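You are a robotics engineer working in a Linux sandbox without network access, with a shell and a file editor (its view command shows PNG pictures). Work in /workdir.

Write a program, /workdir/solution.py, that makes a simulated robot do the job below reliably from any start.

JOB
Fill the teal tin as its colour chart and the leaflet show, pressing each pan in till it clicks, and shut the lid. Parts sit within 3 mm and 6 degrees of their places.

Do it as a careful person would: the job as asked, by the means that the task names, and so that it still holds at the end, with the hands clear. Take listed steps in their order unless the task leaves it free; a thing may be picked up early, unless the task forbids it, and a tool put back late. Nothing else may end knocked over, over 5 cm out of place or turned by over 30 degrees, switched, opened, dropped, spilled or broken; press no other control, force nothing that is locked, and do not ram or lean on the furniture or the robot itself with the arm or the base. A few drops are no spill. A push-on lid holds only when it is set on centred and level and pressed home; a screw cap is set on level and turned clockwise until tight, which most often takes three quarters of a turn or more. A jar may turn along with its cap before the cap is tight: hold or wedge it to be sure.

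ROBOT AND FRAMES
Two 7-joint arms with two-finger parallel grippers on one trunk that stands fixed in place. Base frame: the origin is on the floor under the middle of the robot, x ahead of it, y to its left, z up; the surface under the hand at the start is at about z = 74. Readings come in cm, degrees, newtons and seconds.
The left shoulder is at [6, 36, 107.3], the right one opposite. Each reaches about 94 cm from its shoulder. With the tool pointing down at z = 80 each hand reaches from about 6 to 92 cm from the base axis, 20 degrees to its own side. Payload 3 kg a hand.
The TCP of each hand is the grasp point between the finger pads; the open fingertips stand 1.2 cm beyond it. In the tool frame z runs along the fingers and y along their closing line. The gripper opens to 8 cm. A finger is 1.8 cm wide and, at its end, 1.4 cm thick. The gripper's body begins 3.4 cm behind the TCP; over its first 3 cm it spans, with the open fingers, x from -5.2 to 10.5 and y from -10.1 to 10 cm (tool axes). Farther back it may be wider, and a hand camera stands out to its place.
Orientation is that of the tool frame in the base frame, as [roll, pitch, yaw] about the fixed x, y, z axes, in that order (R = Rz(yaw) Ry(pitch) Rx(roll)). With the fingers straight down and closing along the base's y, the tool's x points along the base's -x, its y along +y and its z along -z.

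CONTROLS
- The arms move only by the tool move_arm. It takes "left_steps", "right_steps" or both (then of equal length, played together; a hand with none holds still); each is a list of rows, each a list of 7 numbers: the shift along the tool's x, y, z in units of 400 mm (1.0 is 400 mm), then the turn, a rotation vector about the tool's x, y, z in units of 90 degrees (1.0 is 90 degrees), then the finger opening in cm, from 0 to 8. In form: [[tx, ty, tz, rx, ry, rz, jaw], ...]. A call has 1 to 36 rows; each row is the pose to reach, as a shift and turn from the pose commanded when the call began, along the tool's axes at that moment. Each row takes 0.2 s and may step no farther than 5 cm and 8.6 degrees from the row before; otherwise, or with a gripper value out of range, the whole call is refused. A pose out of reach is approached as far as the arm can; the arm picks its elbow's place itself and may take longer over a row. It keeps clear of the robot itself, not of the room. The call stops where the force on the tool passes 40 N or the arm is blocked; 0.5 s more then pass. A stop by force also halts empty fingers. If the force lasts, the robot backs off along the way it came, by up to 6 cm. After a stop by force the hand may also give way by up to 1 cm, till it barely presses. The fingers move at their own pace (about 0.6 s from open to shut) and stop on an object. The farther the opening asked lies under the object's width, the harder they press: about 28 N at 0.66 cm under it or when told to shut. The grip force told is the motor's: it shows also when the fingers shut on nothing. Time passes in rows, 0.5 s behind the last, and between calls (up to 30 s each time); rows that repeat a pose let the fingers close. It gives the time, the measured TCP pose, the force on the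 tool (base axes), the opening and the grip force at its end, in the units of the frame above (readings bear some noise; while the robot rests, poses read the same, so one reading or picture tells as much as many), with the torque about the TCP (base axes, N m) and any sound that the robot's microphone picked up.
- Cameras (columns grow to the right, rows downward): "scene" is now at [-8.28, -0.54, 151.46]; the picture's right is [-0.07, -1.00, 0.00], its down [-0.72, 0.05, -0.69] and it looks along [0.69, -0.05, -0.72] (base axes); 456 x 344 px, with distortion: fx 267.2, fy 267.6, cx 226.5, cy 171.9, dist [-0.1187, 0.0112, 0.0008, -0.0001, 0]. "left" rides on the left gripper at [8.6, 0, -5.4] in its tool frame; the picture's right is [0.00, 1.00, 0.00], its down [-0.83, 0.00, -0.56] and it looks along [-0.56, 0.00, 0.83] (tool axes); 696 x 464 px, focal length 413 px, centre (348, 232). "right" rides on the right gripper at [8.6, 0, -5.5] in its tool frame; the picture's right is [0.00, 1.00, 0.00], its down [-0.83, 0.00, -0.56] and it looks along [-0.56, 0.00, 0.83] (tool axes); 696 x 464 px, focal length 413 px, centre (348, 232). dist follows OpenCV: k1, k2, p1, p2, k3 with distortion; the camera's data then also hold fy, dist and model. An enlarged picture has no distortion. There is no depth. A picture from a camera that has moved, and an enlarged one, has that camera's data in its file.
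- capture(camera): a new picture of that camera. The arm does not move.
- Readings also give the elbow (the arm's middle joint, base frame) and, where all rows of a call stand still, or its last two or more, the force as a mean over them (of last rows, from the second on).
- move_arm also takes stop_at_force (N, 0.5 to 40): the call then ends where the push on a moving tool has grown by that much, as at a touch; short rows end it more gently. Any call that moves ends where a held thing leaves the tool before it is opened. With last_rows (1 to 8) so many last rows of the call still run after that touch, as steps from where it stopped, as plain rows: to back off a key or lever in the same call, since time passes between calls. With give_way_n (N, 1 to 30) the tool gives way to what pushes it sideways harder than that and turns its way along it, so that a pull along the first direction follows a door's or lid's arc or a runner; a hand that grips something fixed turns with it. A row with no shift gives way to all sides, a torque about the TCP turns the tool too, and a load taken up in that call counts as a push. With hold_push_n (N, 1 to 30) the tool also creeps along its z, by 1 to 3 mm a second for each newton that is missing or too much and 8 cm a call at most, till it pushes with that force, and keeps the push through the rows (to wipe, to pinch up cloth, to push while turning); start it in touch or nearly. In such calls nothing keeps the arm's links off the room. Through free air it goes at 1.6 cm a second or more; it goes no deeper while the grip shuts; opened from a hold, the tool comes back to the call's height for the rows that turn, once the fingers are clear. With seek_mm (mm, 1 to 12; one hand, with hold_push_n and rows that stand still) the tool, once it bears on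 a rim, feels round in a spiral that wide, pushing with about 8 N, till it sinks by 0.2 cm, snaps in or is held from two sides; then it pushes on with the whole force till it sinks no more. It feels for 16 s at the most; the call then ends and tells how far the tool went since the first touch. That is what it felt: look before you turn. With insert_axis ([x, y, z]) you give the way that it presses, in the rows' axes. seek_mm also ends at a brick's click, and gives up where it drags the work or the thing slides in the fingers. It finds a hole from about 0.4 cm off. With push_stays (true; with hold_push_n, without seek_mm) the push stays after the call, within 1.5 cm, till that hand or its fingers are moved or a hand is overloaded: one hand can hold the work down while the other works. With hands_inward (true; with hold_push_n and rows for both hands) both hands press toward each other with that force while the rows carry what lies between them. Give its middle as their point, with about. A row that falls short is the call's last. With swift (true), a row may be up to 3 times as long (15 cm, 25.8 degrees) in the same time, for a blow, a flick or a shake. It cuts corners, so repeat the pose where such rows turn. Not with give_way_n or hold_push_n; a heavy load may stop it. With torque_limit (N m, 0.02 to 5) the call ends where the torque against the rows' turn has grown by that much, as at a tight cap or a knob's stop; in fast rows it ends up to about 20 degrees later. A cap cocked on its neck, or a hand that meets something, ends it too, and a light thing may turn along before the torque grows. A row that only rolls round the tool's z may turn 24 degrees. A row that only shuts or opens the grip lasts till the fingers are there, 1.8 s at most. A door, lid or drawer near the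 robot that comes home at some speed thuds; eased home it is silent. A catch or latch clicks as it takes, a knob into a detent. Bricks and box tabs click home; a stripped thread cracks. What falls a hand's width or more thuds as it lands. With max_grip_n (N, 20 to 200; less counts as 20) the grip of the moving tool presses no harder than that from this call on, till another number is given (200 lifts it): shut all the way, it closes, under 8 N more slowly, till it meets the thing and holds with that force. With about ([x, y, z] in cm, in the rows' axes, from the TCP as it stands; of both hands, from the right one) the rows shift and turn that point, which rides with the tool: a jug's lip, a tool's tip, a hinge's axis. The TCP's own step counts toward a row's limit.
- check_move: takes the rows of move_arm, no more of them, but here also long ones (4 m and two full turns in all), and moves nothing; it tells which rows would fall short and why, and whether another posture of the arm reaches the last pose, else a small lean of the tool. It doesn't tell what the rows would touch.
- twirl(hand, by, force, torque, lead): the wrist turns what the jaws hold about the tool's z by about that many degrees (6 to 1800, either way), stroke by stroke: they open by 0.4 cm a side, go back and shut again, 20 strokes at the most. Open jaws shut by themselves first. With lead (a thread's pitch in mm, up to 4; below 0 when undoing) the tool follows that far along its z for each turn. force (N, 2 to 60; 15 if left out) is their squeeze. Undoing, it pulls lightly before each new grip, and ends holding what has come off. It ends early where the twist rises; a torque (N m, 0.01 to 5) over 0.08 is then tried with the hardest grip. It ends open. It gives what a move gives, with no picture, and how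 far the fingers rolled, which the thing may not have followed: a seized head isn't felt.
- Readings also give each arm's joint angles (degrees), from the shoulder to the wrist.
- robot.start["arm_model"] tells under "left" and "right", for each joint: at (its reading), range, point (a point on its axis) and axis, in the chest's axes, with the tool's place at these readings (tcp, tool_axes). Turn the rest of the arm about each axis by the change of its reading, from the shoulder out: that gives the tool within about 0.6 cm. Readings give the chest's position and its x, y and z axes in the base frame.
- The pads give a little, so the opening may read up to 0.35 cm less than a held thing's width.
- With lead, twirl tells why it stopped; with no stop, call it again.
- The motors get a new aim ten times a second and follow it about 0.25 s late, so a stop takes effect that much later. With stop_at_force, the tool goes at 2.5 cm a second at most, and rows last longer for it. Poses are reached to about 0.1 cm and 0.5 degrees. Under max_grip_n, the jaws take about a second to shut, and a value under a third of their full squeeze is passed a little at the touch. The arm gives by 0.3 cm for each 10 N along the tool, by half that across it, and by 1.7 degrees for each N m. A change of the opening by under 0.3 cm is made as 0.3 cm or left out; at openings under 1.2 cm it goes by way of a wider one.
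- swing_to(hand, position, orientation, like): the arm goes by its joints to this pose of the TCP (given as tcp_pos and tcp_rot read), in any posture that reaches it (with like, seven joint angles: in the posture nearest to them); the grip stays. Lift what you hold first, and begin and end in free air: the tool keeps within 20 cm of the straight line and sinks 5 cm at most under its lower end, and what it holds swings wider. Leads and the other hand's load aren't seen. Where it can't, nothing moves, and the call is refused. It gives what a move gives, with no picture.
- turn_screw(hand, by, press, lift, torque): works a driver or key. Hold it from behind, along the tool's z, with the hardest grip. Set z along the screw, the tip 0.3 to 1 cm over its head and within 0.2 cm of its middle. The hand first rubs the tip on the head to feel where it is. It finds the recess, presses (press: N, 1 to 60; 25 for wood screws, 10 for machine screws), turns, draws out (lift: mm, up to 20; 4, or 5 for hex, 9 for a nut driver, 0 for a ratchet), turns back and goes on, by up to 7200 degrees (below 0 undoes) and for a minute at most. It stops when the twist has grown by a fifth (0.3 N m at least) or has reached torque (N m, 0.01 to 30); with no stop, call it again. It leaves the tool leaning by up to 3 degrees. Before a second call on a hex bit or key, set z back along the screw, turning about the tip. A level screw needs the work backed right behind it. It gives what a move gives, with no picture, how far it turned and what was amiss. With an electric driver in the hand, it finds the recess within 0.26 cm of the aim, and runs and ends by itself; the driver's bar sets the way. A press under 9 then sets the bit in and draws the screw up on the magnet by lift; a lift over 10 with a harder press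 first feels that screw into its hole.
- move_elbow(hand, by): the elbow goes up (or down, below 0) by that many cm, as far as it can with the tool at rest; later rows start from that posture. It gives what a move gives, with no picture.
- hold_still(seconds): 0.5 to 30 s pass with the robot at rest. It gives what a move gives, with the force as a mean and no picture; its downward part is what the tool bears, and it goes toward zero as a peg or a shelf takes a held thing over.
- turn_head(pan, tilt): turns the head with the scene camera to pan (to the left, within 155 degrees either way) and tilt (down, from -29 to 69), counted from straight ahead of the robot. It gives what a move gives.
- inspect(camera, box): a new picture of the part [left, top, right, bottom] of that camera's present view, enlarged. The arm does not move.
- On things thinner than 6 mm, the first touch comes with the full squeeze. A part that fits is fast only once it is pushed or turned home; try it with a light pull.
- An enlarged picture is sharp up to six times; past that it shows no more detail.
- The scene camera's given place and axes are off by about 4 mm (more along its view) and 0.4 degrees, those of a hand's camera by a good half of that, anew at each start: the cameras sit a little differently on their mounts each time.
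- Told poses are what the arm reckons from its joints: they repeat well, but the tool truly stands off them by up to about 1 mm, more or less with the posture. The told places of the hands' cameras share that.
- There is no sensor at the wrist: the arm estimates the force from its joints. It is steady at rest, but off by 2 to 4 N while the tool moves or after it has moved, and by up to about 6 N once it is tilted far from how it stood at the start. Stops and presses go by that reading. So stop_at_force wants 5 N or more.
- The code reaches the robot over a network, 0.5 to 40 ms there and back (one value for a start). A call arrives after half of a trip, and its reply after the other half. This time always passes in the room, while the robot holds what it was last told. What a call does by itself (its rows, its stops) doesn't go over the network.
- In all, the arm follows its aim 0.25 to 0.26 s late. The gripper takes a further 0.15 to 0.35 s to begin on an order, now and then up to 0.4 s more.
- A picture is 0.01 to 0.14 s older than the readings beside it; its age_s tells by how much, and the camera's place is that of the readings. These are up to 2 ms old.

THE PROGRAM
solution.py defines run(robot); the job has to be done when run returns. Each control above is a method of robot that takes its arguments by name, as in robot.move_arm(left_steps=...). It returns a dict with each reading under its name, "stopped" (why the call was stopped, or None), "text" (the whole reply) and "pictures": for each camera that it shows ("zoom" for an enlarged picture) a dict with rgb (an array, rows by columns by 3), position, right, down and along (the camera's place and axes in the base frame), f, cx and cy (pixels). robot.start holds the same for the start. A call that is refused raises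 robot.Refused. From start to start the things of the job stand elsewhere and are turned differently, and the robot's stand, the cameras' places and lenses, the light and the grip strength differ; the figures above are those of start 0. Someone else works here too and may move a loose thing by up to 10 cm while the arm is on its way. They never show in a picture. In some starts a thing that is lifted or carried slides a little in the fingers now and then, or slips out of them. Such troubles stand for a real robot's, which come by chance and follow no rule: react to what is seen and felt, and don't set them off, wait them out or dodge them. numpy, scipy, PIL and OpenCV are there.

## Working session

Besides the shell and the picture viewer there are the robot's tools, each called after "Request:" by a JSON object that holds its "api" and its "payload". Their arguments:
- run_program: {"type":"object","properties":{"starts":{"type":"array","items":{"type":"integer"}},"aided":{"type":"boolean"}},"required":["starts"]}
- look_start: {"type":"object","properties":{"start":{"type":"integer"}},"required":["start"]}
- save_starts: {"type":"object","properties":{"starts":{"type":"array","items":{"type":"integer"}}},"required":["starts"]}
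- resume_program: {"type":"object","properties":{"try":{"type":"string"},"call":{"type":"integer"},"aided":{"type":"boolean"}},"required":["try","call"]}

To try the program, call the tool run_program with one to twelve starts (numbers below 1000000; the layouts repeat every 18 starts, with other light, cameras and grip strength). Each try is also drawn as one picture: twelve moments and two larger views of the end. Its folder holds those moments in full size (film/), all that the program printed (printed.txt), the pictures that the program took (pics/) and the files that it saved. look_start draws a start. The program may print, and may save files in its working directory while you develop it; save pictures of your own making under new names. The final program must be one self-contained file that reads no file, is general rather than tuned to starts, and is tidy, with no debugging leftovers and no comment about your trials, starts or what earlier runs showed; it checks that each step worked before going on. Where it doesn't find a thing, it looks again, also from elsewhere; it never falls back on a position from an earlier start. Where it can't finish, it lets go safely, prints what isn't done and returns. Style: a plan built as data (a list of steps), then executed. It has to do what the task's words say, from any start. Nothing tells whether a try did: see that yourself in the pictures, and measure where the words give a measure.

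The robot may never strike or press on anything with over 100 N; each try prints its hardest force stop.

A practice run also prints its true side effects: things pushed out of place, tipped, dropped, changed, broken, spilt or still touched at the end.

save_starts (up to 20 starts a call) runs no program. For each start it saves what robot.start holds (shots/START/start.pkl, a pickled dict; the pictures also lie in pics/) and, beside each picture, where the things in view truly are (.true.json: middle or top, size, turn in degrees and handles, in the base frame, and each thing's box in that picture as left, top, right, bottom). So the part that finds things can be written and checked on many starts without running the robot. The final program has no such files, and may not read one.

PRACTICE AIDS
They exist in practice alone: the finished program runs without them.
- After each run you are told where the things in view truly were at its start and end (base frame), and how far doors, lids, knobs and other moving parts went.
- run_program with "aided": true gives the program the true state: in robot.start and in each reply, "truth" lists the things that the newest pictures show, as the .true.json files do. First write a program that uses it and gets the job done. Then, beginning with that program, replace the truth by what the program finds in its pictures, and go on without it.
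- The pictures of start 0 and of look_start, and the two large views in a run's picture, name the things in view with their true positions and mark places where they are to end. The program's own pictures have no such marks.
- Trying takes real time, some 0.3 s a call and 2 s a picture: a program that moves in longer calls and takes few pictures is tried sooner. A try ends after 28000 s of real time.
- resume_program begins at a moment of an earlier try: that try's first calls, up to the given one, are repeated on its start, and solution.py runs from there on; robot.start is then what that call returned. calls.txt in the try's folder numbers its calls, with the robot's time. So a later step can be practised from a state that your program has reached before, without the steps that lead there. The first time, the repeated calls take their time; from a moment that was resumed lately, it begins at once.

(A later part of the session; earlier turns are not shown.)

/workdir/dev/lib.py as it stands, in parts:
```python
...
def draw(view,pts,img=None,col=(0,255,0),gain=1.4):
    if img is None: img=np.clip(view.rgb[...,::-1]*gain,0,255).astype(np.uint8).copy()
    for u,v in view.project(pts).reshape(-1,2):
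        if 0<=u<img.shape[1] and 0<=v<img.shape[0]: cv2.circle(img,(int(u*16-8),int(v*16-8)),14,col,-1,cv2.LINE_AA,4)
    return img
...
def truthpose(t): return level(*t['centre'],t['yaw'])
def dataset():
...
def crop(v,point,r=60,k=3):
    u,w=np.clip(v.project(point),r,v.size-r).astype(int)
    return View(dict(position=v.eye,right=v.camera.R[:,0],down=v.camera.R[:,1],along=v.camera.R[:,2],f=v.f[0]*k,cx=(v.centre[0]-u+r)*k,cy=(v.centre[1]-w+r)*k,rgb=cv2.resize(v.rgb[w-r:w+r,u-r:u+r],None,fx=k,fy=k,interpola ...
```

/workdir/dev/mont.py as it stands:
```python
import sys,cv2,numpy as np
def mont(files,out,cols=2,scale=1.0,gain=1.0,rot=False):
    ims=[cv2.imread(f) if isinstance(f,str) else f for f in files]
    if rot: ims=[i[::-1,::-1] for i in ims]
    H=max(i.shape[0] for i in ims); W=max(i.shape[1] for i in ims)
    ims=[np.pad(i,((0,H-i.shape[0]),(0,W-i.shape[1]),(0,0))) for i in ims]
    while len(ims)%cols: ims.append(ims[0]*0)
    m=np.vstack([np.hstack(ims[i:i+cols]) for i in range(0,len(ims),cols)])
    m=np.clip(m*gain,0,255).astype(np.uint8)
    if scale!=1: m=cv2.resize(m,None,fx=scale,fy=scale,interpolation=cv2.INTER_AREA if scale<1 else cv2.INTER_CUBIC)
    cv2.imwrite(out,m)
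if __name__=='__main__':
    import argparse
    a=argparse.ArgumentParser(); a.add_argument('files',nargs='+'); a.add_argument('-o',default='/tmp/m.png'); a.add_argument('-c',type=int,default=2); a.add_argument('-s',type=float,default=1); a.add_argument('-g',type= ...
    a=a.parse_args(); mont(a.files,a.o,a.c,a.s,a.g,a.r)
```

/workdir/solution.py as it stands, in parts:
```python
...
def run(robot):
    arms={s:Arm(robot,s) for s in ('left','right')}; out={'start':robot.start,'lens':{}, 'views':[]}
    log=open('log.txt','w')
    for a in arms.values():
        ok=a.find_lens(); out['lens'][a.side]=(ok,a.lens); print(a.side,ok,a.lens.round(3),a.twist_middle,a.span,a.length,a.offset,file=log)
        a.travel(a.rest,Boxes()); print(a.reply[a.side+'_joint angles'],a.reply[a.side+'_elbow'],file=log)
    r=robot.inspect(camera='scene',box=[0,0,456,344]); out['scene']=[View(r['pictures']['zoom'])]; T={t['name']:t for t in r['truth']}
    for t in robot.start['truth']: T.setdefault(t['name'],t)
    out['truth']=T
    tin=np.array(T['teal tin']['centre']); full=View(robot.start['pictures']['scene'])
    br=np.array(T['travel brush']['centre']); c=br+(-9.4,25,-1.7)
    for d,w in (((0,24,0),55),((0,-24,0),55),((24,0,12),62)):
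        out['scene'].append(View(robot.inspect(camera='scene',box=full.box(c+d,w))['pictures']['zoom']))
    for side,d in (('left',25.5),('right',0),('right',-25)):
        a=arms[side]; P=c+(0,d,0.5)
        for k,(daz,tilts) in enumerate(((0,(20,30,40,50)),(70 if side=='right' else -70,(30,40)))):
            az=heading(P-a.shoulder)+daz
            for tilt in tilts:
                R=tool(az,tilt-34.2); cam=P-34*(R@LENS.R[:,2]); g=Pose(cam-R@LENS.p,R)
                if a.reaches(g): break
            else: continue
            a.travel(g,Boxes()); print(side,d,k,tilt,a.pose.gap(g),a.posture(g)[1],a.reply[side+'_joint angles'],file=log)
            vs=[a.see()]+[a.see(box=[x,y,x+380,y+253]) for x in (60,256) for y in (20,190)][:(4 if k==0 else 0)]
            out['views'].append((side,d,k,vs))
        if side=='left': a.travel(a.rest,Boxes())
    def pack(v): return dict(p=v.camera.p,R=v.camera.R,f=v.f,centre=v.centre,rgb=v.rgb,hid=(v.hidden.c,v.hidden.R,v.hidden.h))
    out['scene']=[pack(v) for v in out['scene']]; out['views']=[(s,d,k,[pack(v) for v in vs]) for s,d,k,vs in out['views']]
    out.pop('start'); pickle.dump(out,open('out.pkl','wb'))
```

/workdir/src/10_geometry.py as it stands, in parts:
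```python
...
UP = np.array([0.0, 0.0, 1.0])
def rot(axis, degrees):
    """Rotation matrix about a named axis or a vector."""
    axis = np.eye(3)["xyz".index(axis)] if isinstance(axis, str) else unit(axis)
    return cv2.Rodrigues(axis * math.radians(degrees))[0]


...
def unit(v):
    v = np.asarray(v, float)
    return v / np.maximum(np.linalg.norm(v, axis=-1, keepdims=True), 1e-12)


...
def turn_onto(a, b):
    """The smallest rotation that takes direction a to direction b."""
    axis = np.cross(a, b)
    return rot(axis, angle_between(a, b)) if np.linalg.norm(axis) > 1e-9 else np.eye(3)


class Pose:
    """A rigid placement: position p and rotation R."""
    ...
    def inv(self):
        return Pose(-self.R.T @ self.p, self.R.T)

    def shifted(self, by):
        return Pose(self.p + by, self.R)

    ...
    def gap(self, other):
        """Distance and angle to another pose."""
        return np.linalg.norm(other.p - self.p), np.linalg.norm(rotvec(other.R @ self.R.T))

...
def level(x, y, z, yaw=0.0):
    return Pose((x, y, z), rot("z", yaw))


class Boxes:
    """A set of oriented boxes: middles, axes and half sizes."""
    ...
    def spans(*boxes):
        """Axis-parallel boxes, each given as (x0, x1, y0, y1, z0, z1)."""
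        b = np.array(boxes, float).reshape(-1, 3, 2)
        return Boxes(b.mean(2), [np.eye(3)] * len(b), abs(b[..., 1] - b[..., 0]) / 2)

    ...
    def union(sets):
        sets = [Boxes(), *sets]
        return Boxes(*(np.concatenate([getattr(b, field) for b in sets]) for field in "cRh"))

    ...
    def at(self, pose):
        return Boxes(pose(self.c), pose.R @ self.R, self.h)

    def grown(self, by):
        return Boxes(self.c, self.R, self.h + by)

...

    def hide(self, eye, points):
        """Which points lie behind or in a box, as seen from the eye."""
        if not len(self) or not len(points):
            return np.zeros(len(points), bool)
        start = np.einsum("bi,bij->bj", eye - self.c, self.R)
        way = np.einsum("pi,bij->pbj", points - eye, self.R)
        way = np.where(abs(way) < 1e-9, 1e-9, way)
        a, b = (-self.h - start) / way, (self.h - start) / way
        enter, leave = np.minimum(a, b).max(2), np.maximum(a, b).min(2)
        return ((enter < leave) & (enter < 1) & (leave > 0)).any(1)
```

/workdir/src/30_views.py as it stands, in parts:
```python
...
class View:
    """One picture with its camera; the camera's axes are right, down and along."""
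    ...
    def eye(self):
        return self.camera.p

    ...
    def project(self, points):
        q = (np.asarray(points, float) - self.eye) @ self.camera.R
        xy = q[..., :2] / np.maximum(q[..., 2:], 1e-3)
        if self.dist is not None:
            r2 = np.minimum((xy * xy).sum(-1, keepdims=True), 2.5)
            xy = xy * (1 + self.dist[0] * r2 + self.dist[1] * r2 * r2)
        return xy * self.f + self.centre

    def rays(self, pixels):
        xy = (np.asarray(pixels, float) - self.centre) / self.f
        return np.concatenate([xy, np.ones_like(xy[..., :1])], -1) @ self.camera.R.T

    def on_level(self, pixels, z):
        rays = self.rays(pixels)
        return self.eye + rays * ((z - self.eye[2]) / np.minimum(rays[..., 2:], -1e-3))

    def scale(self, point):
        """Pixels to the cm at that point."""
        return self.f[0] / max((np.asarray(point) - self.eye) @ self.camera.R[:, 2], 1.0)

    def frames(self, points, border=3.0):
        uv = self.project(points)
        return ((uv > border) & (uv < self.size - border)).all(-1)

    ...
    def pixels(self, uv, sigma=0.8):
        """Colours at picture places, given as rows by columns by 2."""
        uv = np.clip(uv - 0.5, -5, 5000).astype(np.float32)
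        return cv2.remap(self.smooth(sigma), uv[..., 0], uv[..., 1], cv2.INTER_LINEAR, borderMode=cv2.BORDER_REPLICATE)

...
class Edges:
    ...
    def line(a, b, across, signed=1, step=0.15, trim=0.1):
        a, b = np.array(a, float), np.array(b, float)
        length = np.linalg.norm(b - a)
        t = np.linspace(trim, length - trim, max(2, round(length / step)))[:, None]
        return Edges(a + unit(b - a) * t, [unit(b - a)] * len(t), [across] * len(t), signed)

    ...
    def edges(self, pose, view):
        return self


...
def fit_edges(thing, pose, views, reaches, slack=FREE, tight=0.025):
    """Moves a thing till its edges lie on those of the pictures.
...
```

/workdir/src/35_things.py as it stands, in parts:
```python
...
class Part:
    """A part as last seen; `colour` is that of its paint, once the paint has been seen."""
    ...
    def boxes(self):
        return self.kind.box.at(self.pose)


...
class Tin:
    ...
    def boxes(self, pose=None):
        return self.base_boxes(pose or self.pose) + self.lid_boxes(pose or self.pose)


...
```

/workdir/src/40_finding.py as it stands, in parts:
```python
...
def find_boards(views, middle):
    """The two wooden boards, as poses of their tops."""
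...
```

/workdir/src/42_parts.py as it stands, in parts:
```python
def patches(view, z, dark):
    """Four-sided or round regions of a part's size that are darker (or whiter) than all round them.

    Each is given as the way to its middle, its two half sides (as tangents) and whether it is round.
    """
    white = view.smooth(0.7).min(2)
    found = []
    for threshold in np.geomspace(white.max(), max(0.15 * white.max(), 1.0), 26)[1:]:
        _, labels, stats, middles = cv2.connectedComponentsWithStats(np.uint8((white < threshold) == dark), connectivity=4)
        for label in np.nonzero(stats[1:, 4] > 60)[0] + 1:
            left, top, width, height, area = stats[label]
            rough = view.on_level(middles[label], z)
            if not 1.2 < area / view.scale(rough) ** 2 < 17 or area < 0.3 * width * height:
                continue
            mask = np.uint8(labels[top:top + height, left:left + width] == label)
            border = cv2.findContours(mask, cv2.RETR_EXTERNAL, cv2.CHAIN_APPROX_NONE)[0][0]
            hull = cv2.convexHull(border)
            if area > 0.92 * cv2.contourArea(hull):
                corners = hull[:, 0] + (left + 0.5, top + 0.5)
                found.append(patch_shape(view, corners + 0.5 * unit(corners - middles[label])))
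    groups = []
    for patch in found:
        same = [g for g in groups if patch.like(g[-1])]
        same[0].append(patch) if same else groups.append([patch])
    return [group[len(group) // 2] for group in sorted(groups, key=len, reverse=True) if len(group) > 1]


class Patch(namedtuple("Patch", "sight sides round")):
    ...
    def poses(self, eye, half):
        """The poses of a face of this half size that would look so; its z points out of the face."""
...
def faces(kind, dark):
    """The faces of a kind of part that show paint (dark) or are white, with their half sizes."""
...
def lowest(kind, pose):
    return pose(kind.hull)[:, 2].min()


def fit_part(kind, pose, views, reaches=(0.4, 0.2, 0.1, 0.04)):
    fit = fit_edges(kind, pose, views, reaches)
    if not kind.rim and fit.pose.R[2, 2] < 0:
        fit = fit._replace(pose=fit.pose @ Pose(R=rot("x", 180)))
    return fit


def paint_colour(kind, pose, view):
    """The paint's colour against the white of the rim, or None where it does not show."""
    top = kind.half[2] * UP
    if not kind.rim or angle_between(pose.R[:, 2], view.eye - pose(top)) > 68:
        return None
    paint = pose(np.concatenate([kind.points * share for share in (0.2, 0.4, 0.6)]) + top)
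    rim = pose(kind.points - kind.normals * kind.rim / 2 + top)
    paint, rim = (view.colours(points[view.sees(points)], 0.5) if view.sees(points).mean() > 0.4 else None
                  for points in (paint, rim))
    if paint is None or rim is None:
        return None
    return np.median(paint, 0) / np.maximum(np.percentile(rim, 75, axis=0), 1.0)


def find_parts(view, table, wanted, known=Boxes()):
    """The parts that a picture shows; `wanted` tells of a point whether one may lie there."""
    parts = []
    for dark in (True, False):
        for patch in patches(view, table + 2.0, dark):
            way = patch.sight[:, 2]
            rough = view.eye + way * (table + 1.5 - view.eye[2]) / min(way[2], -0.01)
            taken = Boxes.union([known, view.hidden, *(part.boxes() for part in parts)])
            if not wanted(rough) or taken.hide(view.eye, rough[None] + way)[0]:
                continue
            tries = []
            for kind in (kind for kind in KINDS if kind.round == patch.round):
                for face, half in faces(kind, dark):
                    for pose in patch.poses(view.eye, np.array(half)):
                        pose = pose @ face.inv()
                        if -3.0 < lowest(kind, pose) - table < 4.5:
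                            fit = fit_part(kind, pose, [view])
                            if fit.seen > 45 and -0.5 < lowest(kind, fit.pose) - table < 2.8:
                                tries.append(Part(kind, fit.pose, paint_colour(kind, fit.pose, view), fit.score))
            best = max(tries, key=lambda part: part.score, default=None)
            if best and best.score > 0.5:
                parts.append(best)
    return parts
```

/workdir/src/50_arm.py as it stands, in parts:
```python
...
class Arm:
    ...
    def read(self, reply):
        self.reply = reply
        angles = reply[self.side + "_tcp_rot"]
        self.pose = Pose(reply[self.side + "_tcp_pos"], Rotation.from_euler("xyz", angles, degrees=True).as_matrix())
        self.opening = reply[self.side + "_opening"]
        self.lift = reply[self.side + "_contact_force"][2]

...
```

View /tmp/m.png

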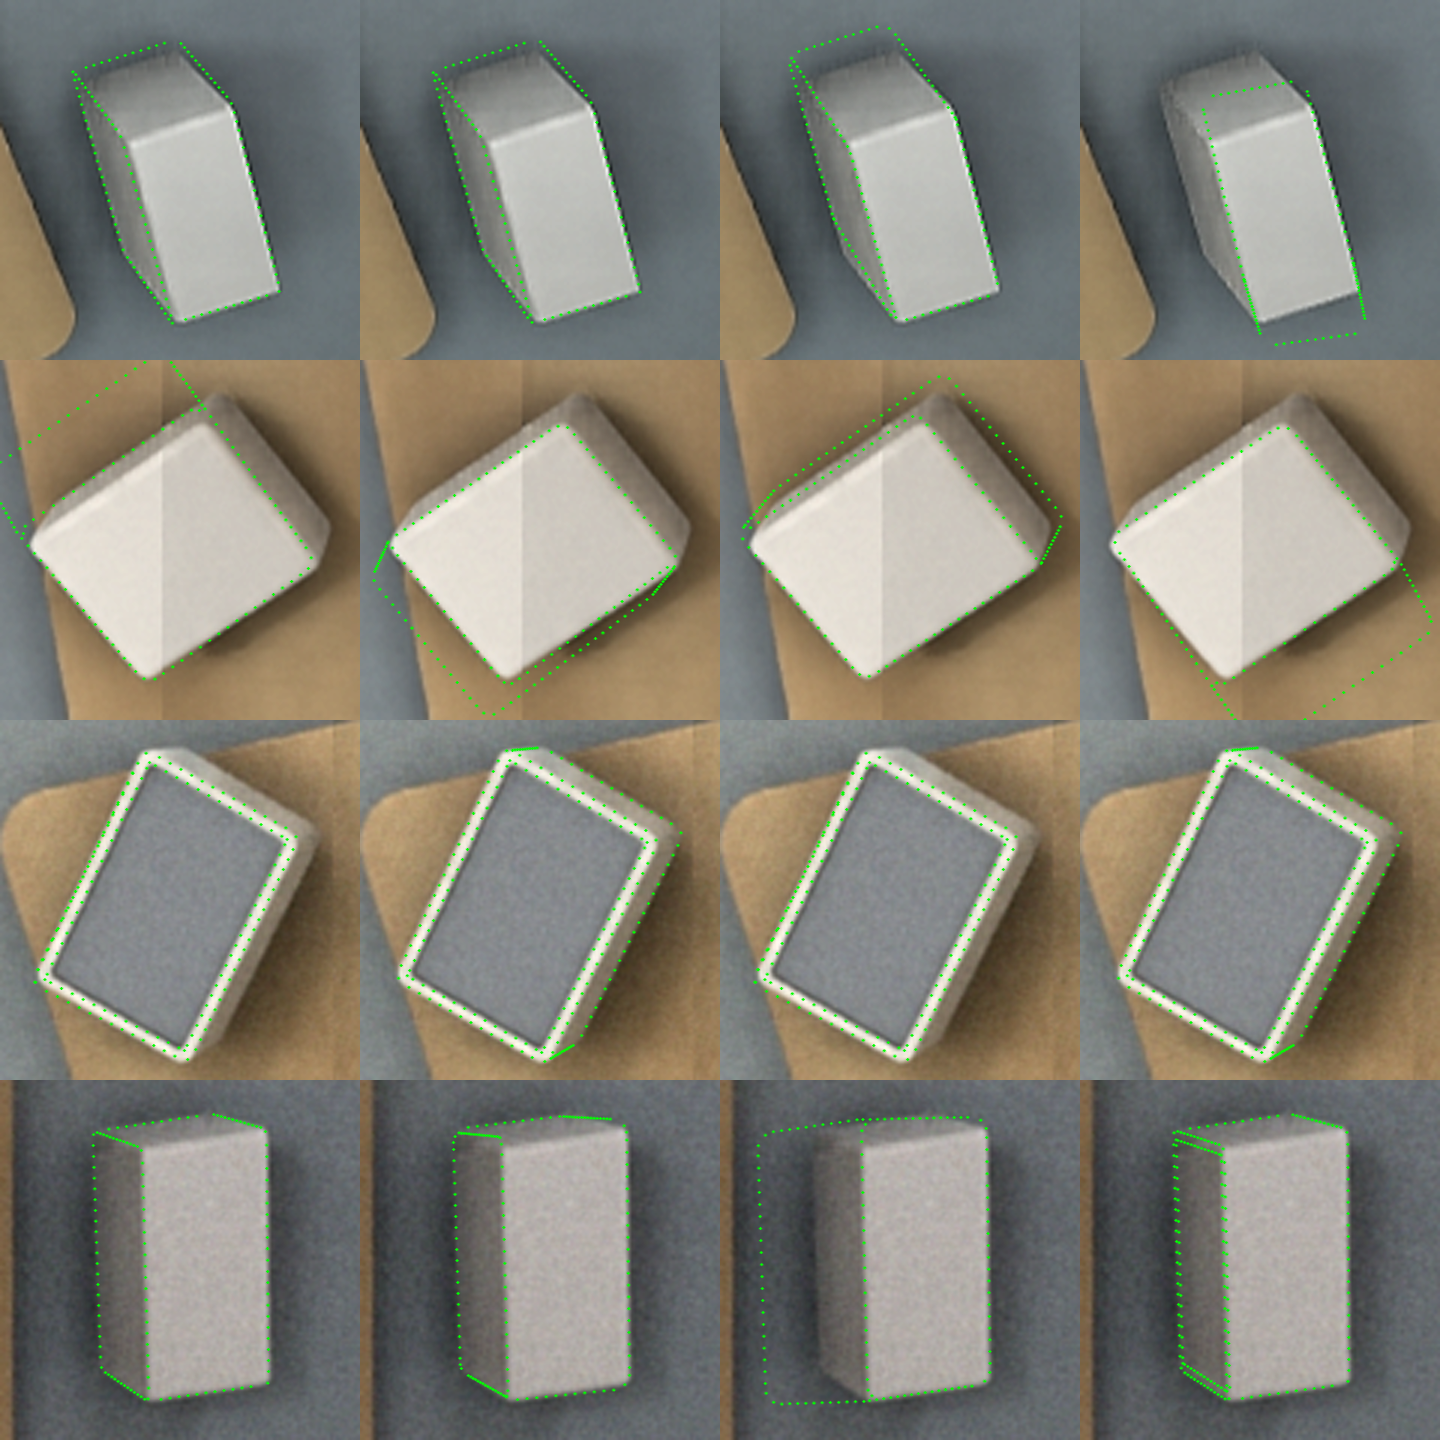

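```bash
cd /workdir; python - <<'E'
p='src/10_geometry.py'; s=open(p).read()
a=s.index('    def hide(self'); 
s=s[:a]+'''    def cast(self, starts, ends):
        """For each line, the share of its length at which it first meets a box; infinite if it never does."""
        starts, ends = np.broadcast_arrays(np.reshape(starts, (-1, 3)), np.reshape(ends, (-1, 3)))
        start = np.einsum("pbi,bij->pbj", starts[:, None] - self.c, self.R)
        way = np.einsum("pi,bij->pbj", ends - starts, self.R)
        way = np.where(abs(way) < 1e-9, 1e-9, way)
        a, b = (-self.h - start) / way, (self.h - start) / way
        enter, leave = np.minimum(a, b).max(2), np.maximum(a, b).min(2)
        return np.where((enter < leave) & (leave > 0), enter, np.inf).min(1, initial=np.inf)

    def hide(self, eye, points):
        """Which points lie behind or in a box, as seen from the eye."""
        return self.cast(eye, points) < 1

    def top(self, points):
        """The height of the highest surface under each point."""
        return np.reshape(points, (-1, 3))[:, 2] - self.cast(points, points - UP)


'''
open(p,'w').write(s)
p='src/42_parts.py'; s=open(p).read()
a=s.index('def fit_part('); b=s.index('def paint_colour')
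s=s[:a]+'''def squared(pose):
    """The pose turned by the least so that one of its faces is level."""
    axis = pose.R[:, abs(pose.R[2]).argmax()]
    return Pose(pose.p, turn_onto(axis * np.sign(axis[2]), UP) @ pose.R)


def fit_part(kind, pose, views, reaches=(0.3, 0.15, 0.05)):
    """Fits a part that lies about there: flat, unless the pictures speak for a slant."""
    free = fit_edges(kind, pose, views, reaches, (1.0, 1.0, 0.4, 20, 20, 20))
    slant = free.pose.gap(squared(free.pose))[1]
    fit = free._replace(score=free.score - 0.03 - 0.1 * (slant > 35))
    if slant < 22:
        flat = fit_edges(kind, squared(free.pose), views, reaches, (1.0, 1.0, 0.4, 0.02, 0.02, 20))
        fit = max(fit, flat, key=lambda f: f.score)
    if not kind.rim and fit.pose.R[2, 2] < 0:
        fit = fit._replace(pose=fit.pose @ Pose(R=rot("x", 180)))
    return fit


'''+s[b:]
a=s.index('def find_parts(')
s=s[:a]+'''def find_parts(view, ground, known):
    """The parts that a picture shows on the boxes `ground`, but for those in the boxes `known`."""
    parts = []
    for dark in (True, False):
        for patch in patches(view, ground, dark):
            way = patch.sight[:, 2]
            spot = view.eye + way * ground.cast(view.eye, view.eye + way)[0]
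            if Boxes.union([known, view.hidden, *(part.boxes() for part in parts)]).grown(0.1).hide(view.eye, spot)[0]:
                continue
            floor = ground.top(spot + way * 0.8 / way[2] + 3 * UP)[0]
            tries = []
            for kind in (kind for kind in KINDS if kind.round == patch.round):
                for face, half in faces(kind, dark):
                    for pose in (face_pose @ face.inv() for face_pose in patch.poses(view.eye, np.array(half))):
                        slide = (floor - lowest(kind, pose)) / way[2]
                        if abs(slide) < 1.5 + 0.1 * np.linalg.norm(spot - view.eye):
                            fit = fit_part(kind, pose.shifted(slide * way), [view])
                            if view.frames(fit.pose(kind.hull), -8).all() and fit.seen > 60:
                                tries.append(Part(kind, fit.pose, paint_colour(kind, fit.pose, view), fit.score))
            best = max(tries, key=lambda part: part.score, default=None)
            if best and best.score > 0.7:
                parts.append(best)
    return parts


'''
s=s.replace('def patches(view, z, dark):','def patches(view, ground, dark):')
s=s.replace('''            rough = view.on_level(middles[label], z)
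            if not 1.2 < area / view.scale(rough) ** 2 < 17 or area < 0.3 * width * height:
                continue
''','''            depth = ground.cast(view.eye, view.eye + view.rays(middles[label]))[0] - 1.5
            if not 1.2 < area * (depth / view.f[0]) ** 2 < 20 or area < 0.3 * width * height:
                continue
''')
open(p,'w').write(s)
E
cat > /tmp/b.py <<'E'
exec(open('dev/lib.py').read())
D=dataset(); ims=[]
for L,o in D.items():
    T=o['truth']; tin=Tin(); tin.pose=truthpose(T['teal tin']); got={}; extra=[]; t0=time.time()
    bs=find_boards(o['scene'][:3],np.array([60,0,74.6]))
    ground=Boxes.union([Boxes.spans((-100,200,-150,150,70,74))]+[Boxes.spans((-12,12,-10,10,-0.6,0)).at(b) for b in bs]); t0=time.time()
    ps=[]
    for s,d,k,vs in o['views']:
        if k or d==0: continue
        for v in vs[1:]:
          v.hidden=v.hidden+tin.boxes()
          new=find_parts(v,ground,Boxes.union([p.boxes() for p in ps])); ps+=new
          for p in new:
            n=min(T,key=lambda n:np.linalg.norm(T[n]['centre']-p.pose.p)); e=p.pose.p-T[n]['centre']
            kind=ERASER if 'eraser' in n else ROUND if 'round' in n else PAN
            if np.linalg.norm(e)<1.0 and kind is p.kind and abs(p.pose.tilt-T[n]['tilt'])<8 and n not in got: got[n]=(e,p.pose.tilt-T[n]['tilt'],p.score)
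            else:
                extra.append((p.kind.name,n,e.round(1),round(p.pose.tilt),round(p.score,2)))
                ims.append(draw(crop(v,p.pose.p),p.pose(p.kind.edges(p.pose,v).points)))
    miss=[n for n in T if n not in got and 'tin' not in n and 'brush' not in n]
    print(L,'%.1fs'%(time.time()-t0),'miss',miss,'extra',extra,'maxerr',np.abs([g[0] for g in got.values()]).max(0),'tilt %.1f'%max(abs(g[1]) for g in got.values()),'minscore %.2f'%min(g[2] for g in got.values()))
mont(ims,'/tmp/m.png',5,0.9)
E
python /tmp/b.py
```

```text
0 2.1s miss [] extra [] maxerr [0.134 0.142 0.177] tilt 4.3 minscore 0.93
1 1.6s miss [] extra [] maxerr [0.258 0.078 0.213] tilt 3.6 minscore 0.89
2 2.1s miss ['large teal pan'] extra [('pan', 'large teal pan', array([-1. ,  0.2,  0.4]), 28, np.float64(0.82))] maxerr [0.174 0.332 0.137] tilt 3.9 minscore 0.88
3 2.3s miss [] extra [] maxerr [0.19  0.163 0.14 ] tilt 1.3 minscore 0.90
4 2.1s miss [] extra [] maxerr [0.169 0.098 0.178] tilt 3.6 minscore 0.92
5 2.3s miss ['large red pan'] extra [('pan', 'large red pan', array([-1.3,  0.2,  0.9]), 31, np.float64(0.76))] maxerr [0.174 0.146 0.212] tilt 3.2 minscore 0.92
6 2.0s miss ['large brown pan'] extra [('pan', 'large brown pan', array([-0.8,  0.5,  0.2]), 32, np.float64(0.77))] maxerr [0.171 0.116 0.156] tilt 3.5 minscore 0.94
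7 1.9s miss [] extra [] maxerr [0.368 0.13  0.168] tilt 3.6 minscore 0.89
8 2.1s miss [] extra [] maxerr [0.125 0.175 0.148] tilt 2.7 minscore 0.89
9 2.1s miss [] extra [] maxerr [0.253 0.207 0.213] tilt 3.7 minscore 0.89
10 2.1s miss [] extra [] maxerr [0.133 0.188 0.267] tilt 3.1 minscore 0.89
11 1.9s miss [] extra [] maxerr [0.222 0.129 0.242] tilt 2.9 minscore 0.93
12 2.4s miss [] extra [] maxerr [0.2   0.107 0.165] tilt 0.2 minscore 0.90
13 2.4s miss ['round gold pan'] extra [('round pan', 'round gold pan', array([0.1, 0. , 0.1]), 10, np.float64(0.97))] maxerr [0.118 0.095 0.196] tilt 3.3 minscore 0.89
14 2.5s miss [] extra [] maxerr [0.161 0.138 0.151] tilt 3.0 minscore 0.83
15 2.2s miss [] extra [] maxerr [0.111 0.193 0.199] tilt 3.2 minscore 0.94
16 2.6s miss [] extra [] maxerr [0.147 0.091 0.103] tilt 5.0 minscore 0.89
17 2.0s miss [] extra [] maxerr [0.108 0.271 0.221] tilt 6.6 minscore 0.88
```

View /tmp/m.png

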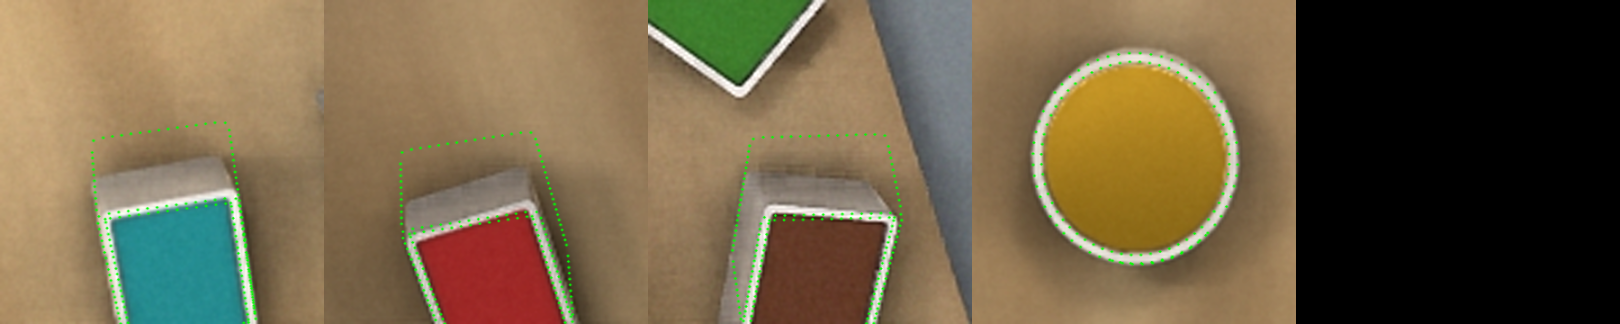

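```bash
cd /workdir; python - <<'E'
p='src/42_parts.py'; s=open(p).read()
s=s.replace('''            if not 1.2 < area * (depth / view.f[0]) ** 2 < 20 or area < 0.3 * width * height:
''','''            cut = min(left, top, *(view.size - (left + width, top + height))) < 2
            if cut or not 1.2 < area * (depth / view.f[0]) ** 2 < 20 or area < 0.3 * width * height:
''')
open(p,'w').write(s)
E
cat dev/base.py | head -60; python - <<'E'
import pickle
o=pickle.load(open('/workdir/runs/004_start0/survey.pkl','rb')); print(type(o),len(o),type(o[0]), o[32].keys() if isinstance(o[32],dict) else [type(x) for x in o[32]])
o=pickle.load(open('/workdir/runs/007_start0/out.pkl','rb')); print(type(o),len(o)); print([x[0] if not isinstance(x,dict) else x.get('tag') for x in o] if isinstance(o,list) else o.keys())
E
```

```text
import time, math, pickle
import numpy as np, cv2
from scipy.spatial.transform import Rotation as Rot
def pose_of(r,h):
    return np.array(r[h+'_tcp_pos'],float), Rot.from_euler('xyz',r[h+'_tcp_rot'],degrees=True).as_matrix()
def Rz(d): return Rot.from_euler('z',d,degrees=True).as_matrix()
def Ry(d): return Rot.from_euler('y',d,degrees=True).as_matrix()
def Rx(d): return Rot.from_euler('x',d,degrees=True).as_matrix()
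DOWN=np.diag([-1.,1,-1])
class B:
    def __init__(s,robot):
        s.r=robot; s.last=robot.start; s.cmd={h:pose_of(robot.start,h) for h in ('left','right')}
        s.jaw={h:min(8,robot.start[h+'_opening']) for h in ('left','right')}
    def go(s,h,p=None,R=None,jaw=None,step=4.0,turn=8.0,hold=0,quiet=False,**kw):
        p0,R0=s.cmd[h]
        p=p0 if p is None else np.array(p,float); R=R0 if R is None else R
        if jaw is not None: s.jaw[h]=jaw
        d=R0.T@(p-p0); w=Rot.from_matrix(R0.T@R).as_rotvec(degrees=True)
        n=max(1,math.ceil(np.linalg.norm(d)/step),math.ceil(np.linalg.norm(w)/turn))
        if n+hold>36:
            s.go(h,(p0+p)/2,R0@Rot.from_rotvec(w/2,degrees=True).as_matrix(),step=step,turn=turn,quiet=quiet,**kw)
            return s.go(h,p,R,step=step,turn=turn,hold=hold,quiet=quiet,**kw)
        rows=[[*map(float,d*min(1,(i+1)/n)/40),*map(float,w*min(1,(i+1)/n)/90),float(s.jaw[h])] for i in range(n+hold)]
        t=time.time()
        r=s.r.move_arm(**{h+'_steps':rows},**kw)
        s.last=r
        s.cmd[h]=(p,R)
        if r['stopped'] or kw: s.cmd[h]=pose_of(r,h)
        if not quiet: s.show(h,p,r,time.time()-t,len(rows))
        return r
    def show(s,h,p,r,dt=0,n=0):
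        extra=[l for l in r['text'].split('\n') if not l.startswith(('left_','right_','chest','head','clock'))]
        print(h,'aim',np.round(p,2),'at',r[h+'_tcp_pos'],r[h+'_tcp_rot'],'F',r[h+'_contact_force'],'T',r[h+'_torque'],'o',r[h+'_opening'],r[h+'_grip_force'],'j',r[h+'_joint angles'],'t',r['clock'],f'({n} rows {dt:.1f}s)',r['stopped'],extra)
    def truth(s,name,r=None):
        for t in (r or s.last).get('truth',[]):
            if name in t['name']: return t
CAMP=np.array([8.6,0,-5.45]); CAMA=np.array([-0.5615,0,0.8275])
def proj(pic,P):
    d=np.asarray(P,float)-pic['position']; z=d@pic['along']
    return np.stack([pic['cx']+pic['f']*(d@pic['right'])/z, pic['cy']+pic['f']*(d@pic['down'])/z],-1)
def lookpose(target,R,dist):
    return np.array(target,float)-R@(CAMA*dist+CAMP)
def zoom(robot,cam,pic,P,w):
    u,v=proj(pic,P); h=w*2/3
    u=min(max(u,w/2),696-w/2); v=min(max(v,h/2),464-h/2)
    return robot.inspect(camera=cam,box=[float(u-w/2),float(v-h/2),float(u+w/2),float(v+h/2)])['pictures']['zoom']
<class 'list'> 53 <class 'tuple'> [<class 'str'>, <class 'str'>, <class 'dict'>, <class 'dict'>]
<class 'list'> 39
['eraserheld', 'eraserheldz', 'eraserover', 'eraseroverz', 'eraserin', 'eraserinz', 'eraserrel', 'eraserrelz', 'eraserdone', 'eraserdonez', 'goldheld', 'goldheldz', 'goldover', 'goldoverz', 'goldin', 'goldinz', 'goldrel', 'goldrelz', 'golddone', 'golddonez', 'brushpre', 'brushprez', 'brushheld', 'brushheldz', 'brushin', 'brushinz', 'brushrel', 'brushrelz', 'brushdone', 'brushdonez', 'all', 'allz', 'lid120', 'lid110', 'lid100', 'lid90', 'lid80', 'lid70', 'lid60']
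```

```bash
cd /workdir; cat > /tmp/a.py <<'E'
exec(open('dev/lib.py').read())
o=pickle.load(open('/workdir/runs/004_start0/survey.pkl','rb'))
print([(i,o[i][0],o[i][1]) for i in range(30,41)], o[32][2].keys(), list(o[32][3].keys())[:30])
q=pickle.load(open('/workdir/runs/007_start0/out.pkl','rb')); print([type(x) for x in q[20]])
pics=[x for x in q[20] if isinstance(x,dict) and 'rgb' in x]
ims=[o[i][2]['rgb'][...,::-1] for i in range(32,40)]+[[x for x in q[i] if isinstance(x,dict) and 'rgb' in x][0]['rgb'][...,::-1] for i in (20,22,24,28)]
mont(ims,'/tmp/m.png',3,0.85,1.3)
E
python /tmp/a.py
```

```text
[(30, 'ez', 'right'), (31, 'ez', 'right'), (32, 'f', 'right'), (33, 'fz', 'right'), (34, 'fz', 'right'), (35, 'fz', 'right'), (36, 'g', 'right'), (37, 'gz', 'right'), (38, 'gz', 'right'), (39, 'gz', 'right'), (40, 'h', 'right')] dict_keys(['stopped', 'text', 'clock', 'left_tcp_pos', 'left_tcp_rot', 'left_contact_force', 'left_mean force', 'left_torque', 'left_opening', 'left_grip_force', 'left_joint angles', 'left_elbow', 'right_tcp_pos', 'right_tcp_rot', 'right_contact_force', 'right_mean force', 'right_torque', 'right_opening', 'right_grip_force', 'right_joint angles', 'right_elbow', "right joints allow a turn about the tool's z of", 'chest position', 'chest axes', 'head pan, tilt', 'pictures']) ['position', 'right', 'down', 'along', 'f', 'cx', 'cy', 'age_s', 'rgb']
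[<class 'str'>, <class 'str'>, <class 'dict'>, <class 'dict'>]Traceback (most recent call last):
  File "/tmp/a.py", line 6, in <module>
    ims=[o[i][2]['rgb'][...,::-1] for i in range(32,40)]+[[x for x in q[i] if isinstance(x,dict) and 'rgb' in x][0]['rgb'][...,::-1] for i in (20,22,24,28)]
         ~~~~~~~^^^^^^^
KeyError: 'rgb'
```

View /tmp/m.png

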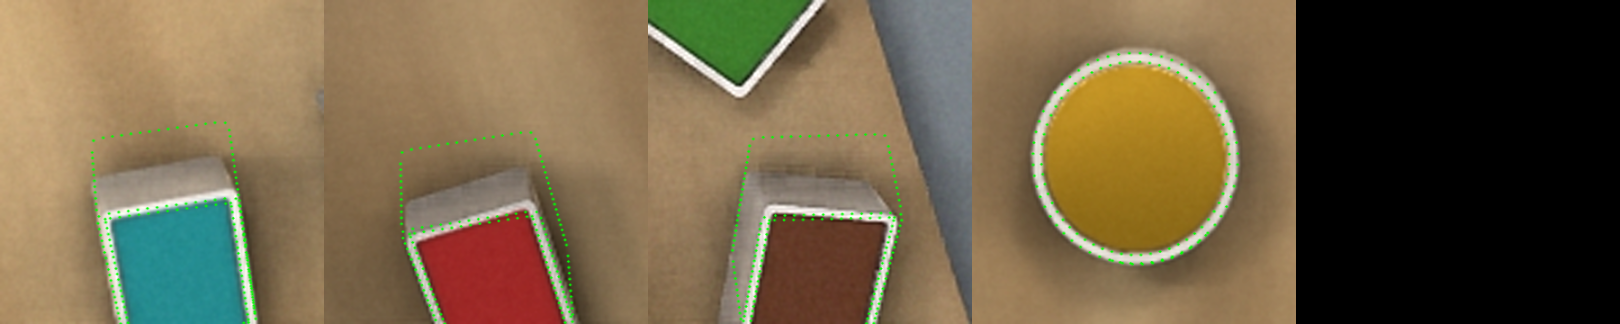

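```bash
cd /workdir; sed -i "s/o\[i\]\[2\]\['rgb'\]/o[i][3]['rgb']/; s/^print.*//" /tmp/a.py; python /tmp/a.py
```

```text
[<class 'str'>, <class 'str'>, <class 'dict'>, <class 'dict'>]
```

View /tmp/m.png

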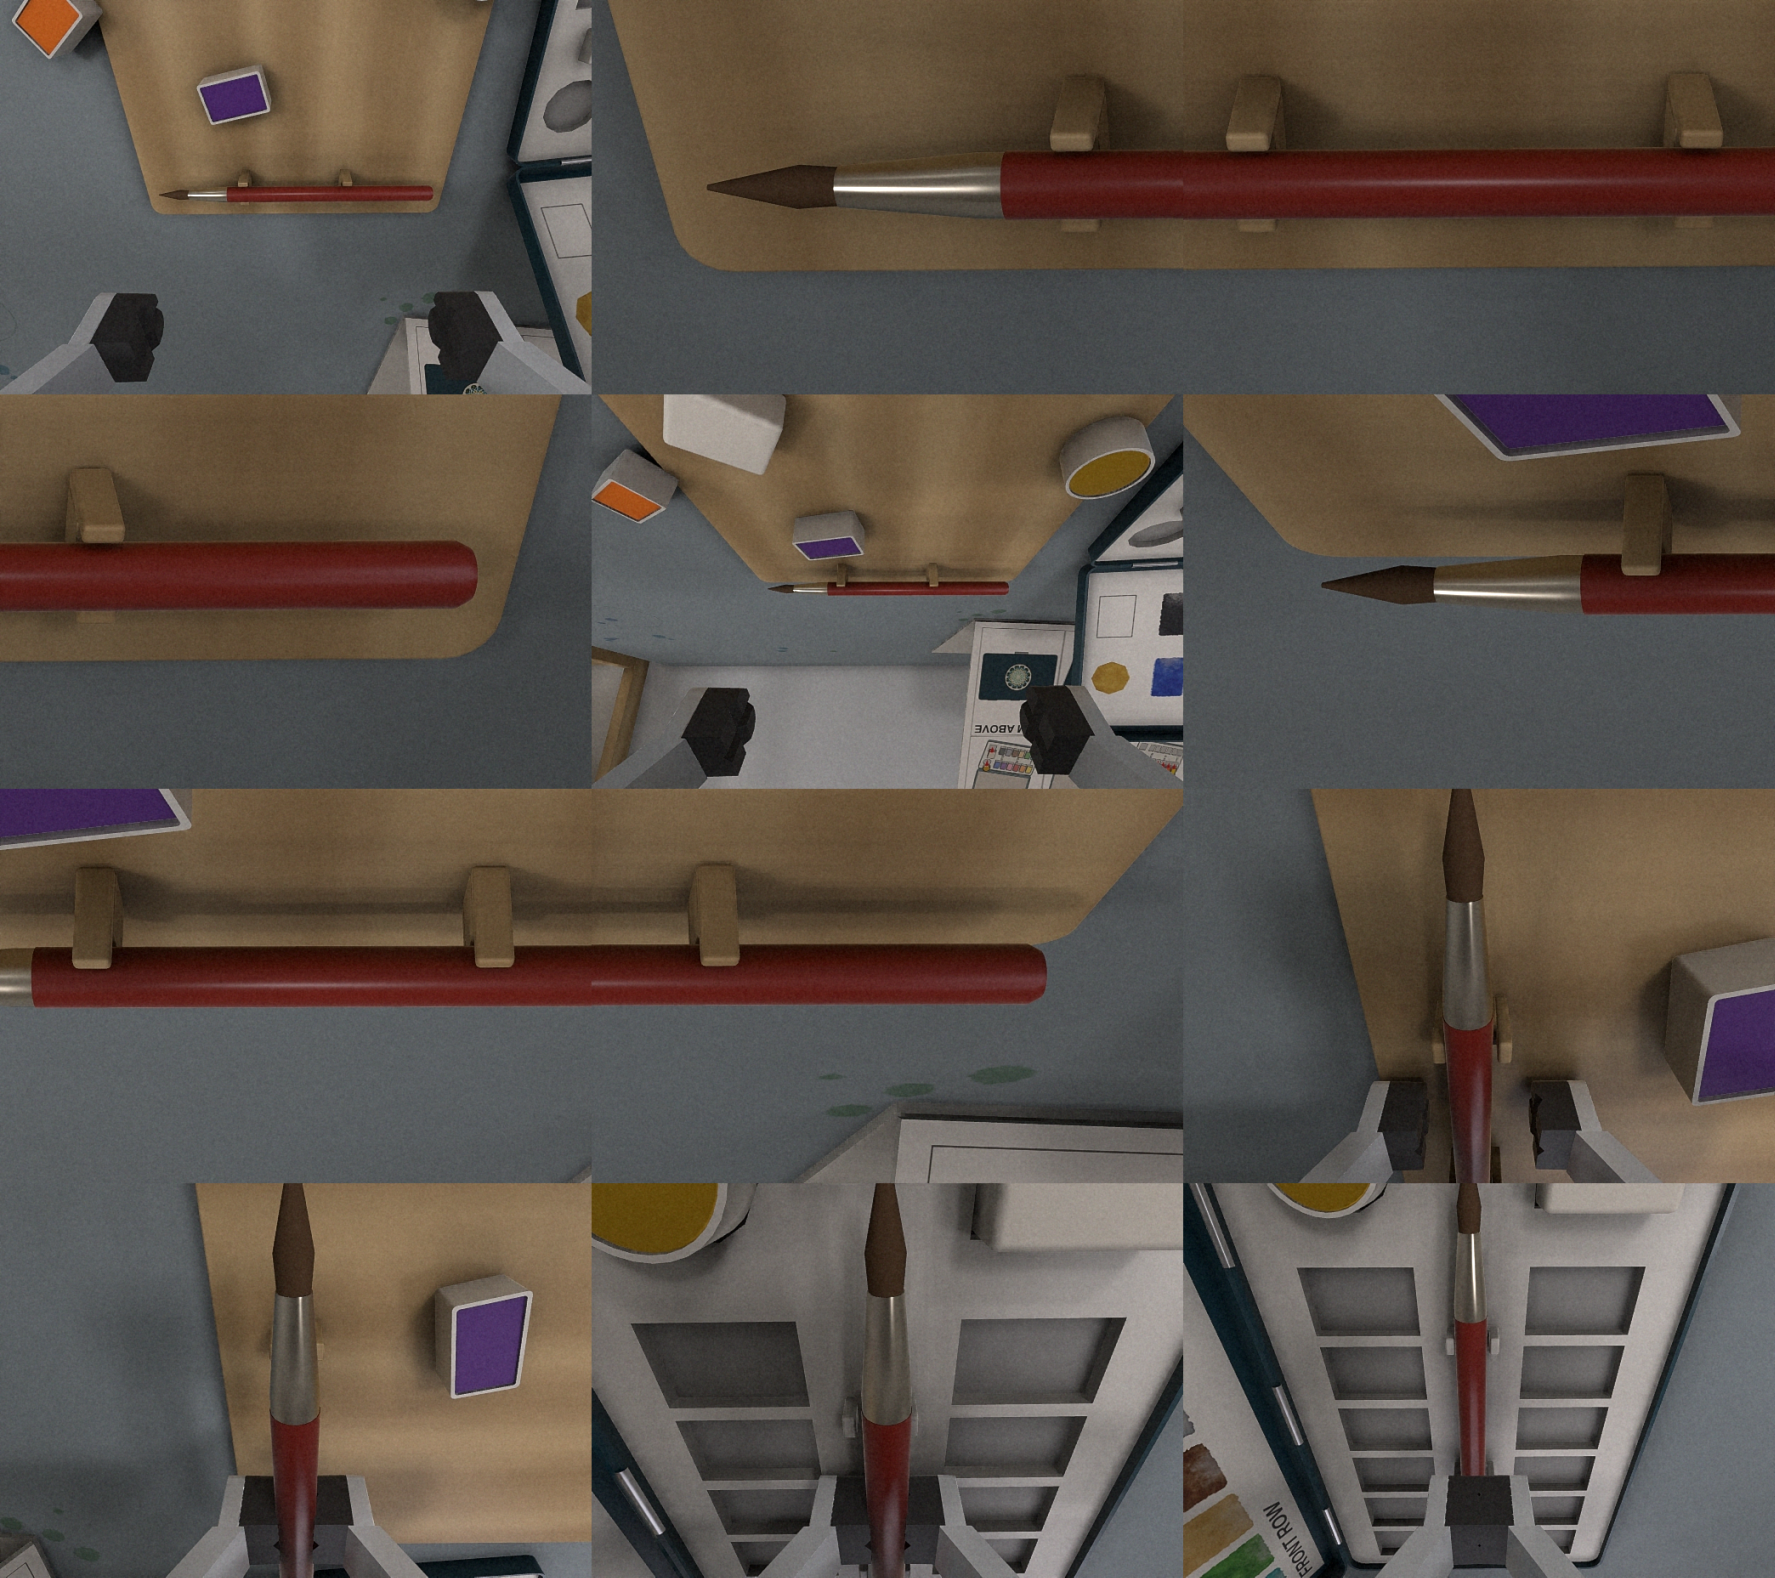

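```bash
cd /workdir; cat > /tmp/a.py <<'E'
exec(open('dev/lib.py').read())
o=pickle.load(open('/workdir/runs/004_start0/survey.pkl','rb'))
ims=[]
for idx in ((33,34,35),(37,38,39)):
    vs=[View(o[i][3]) for i in idx]; c=np.array([75.6,-30.5,76.2]); ax=np.array([0,-1.,0]); n=unit(np.cross(ax,c-vs[0].eye))
    s=np.arange(-9,9,0.01); t=np.arange(-1.5,1.5,0.01)
    P=c+s[None,:,None]*ax+t[:,None,None]*n; img=np.zeros(P.shape,np.float32)
    for v in vs:
        m=v.frames(P); img[m]=v.pixels(v.project(P),0.5)[m]
    img=np.clip(img[...,::-1]*1.6,0,255).astype(np.uint8).copy()
    for x in np.arange(-9,9,0.5):
        cv2.line(img,(int((x+9)*100),0),(int((x+9)*100),60),(255,255,255),1); cv2.putText(img,'%g'%x,(int((x+9)*100),75),0,0.4,(255,255,255))
    for y in (100,150,200): img[y,::6]=255
    ims.append(img)
mont(ims,'/tmp/m.png',1,1)
E
python /tmp/a.py
```

```text
(no output)
```

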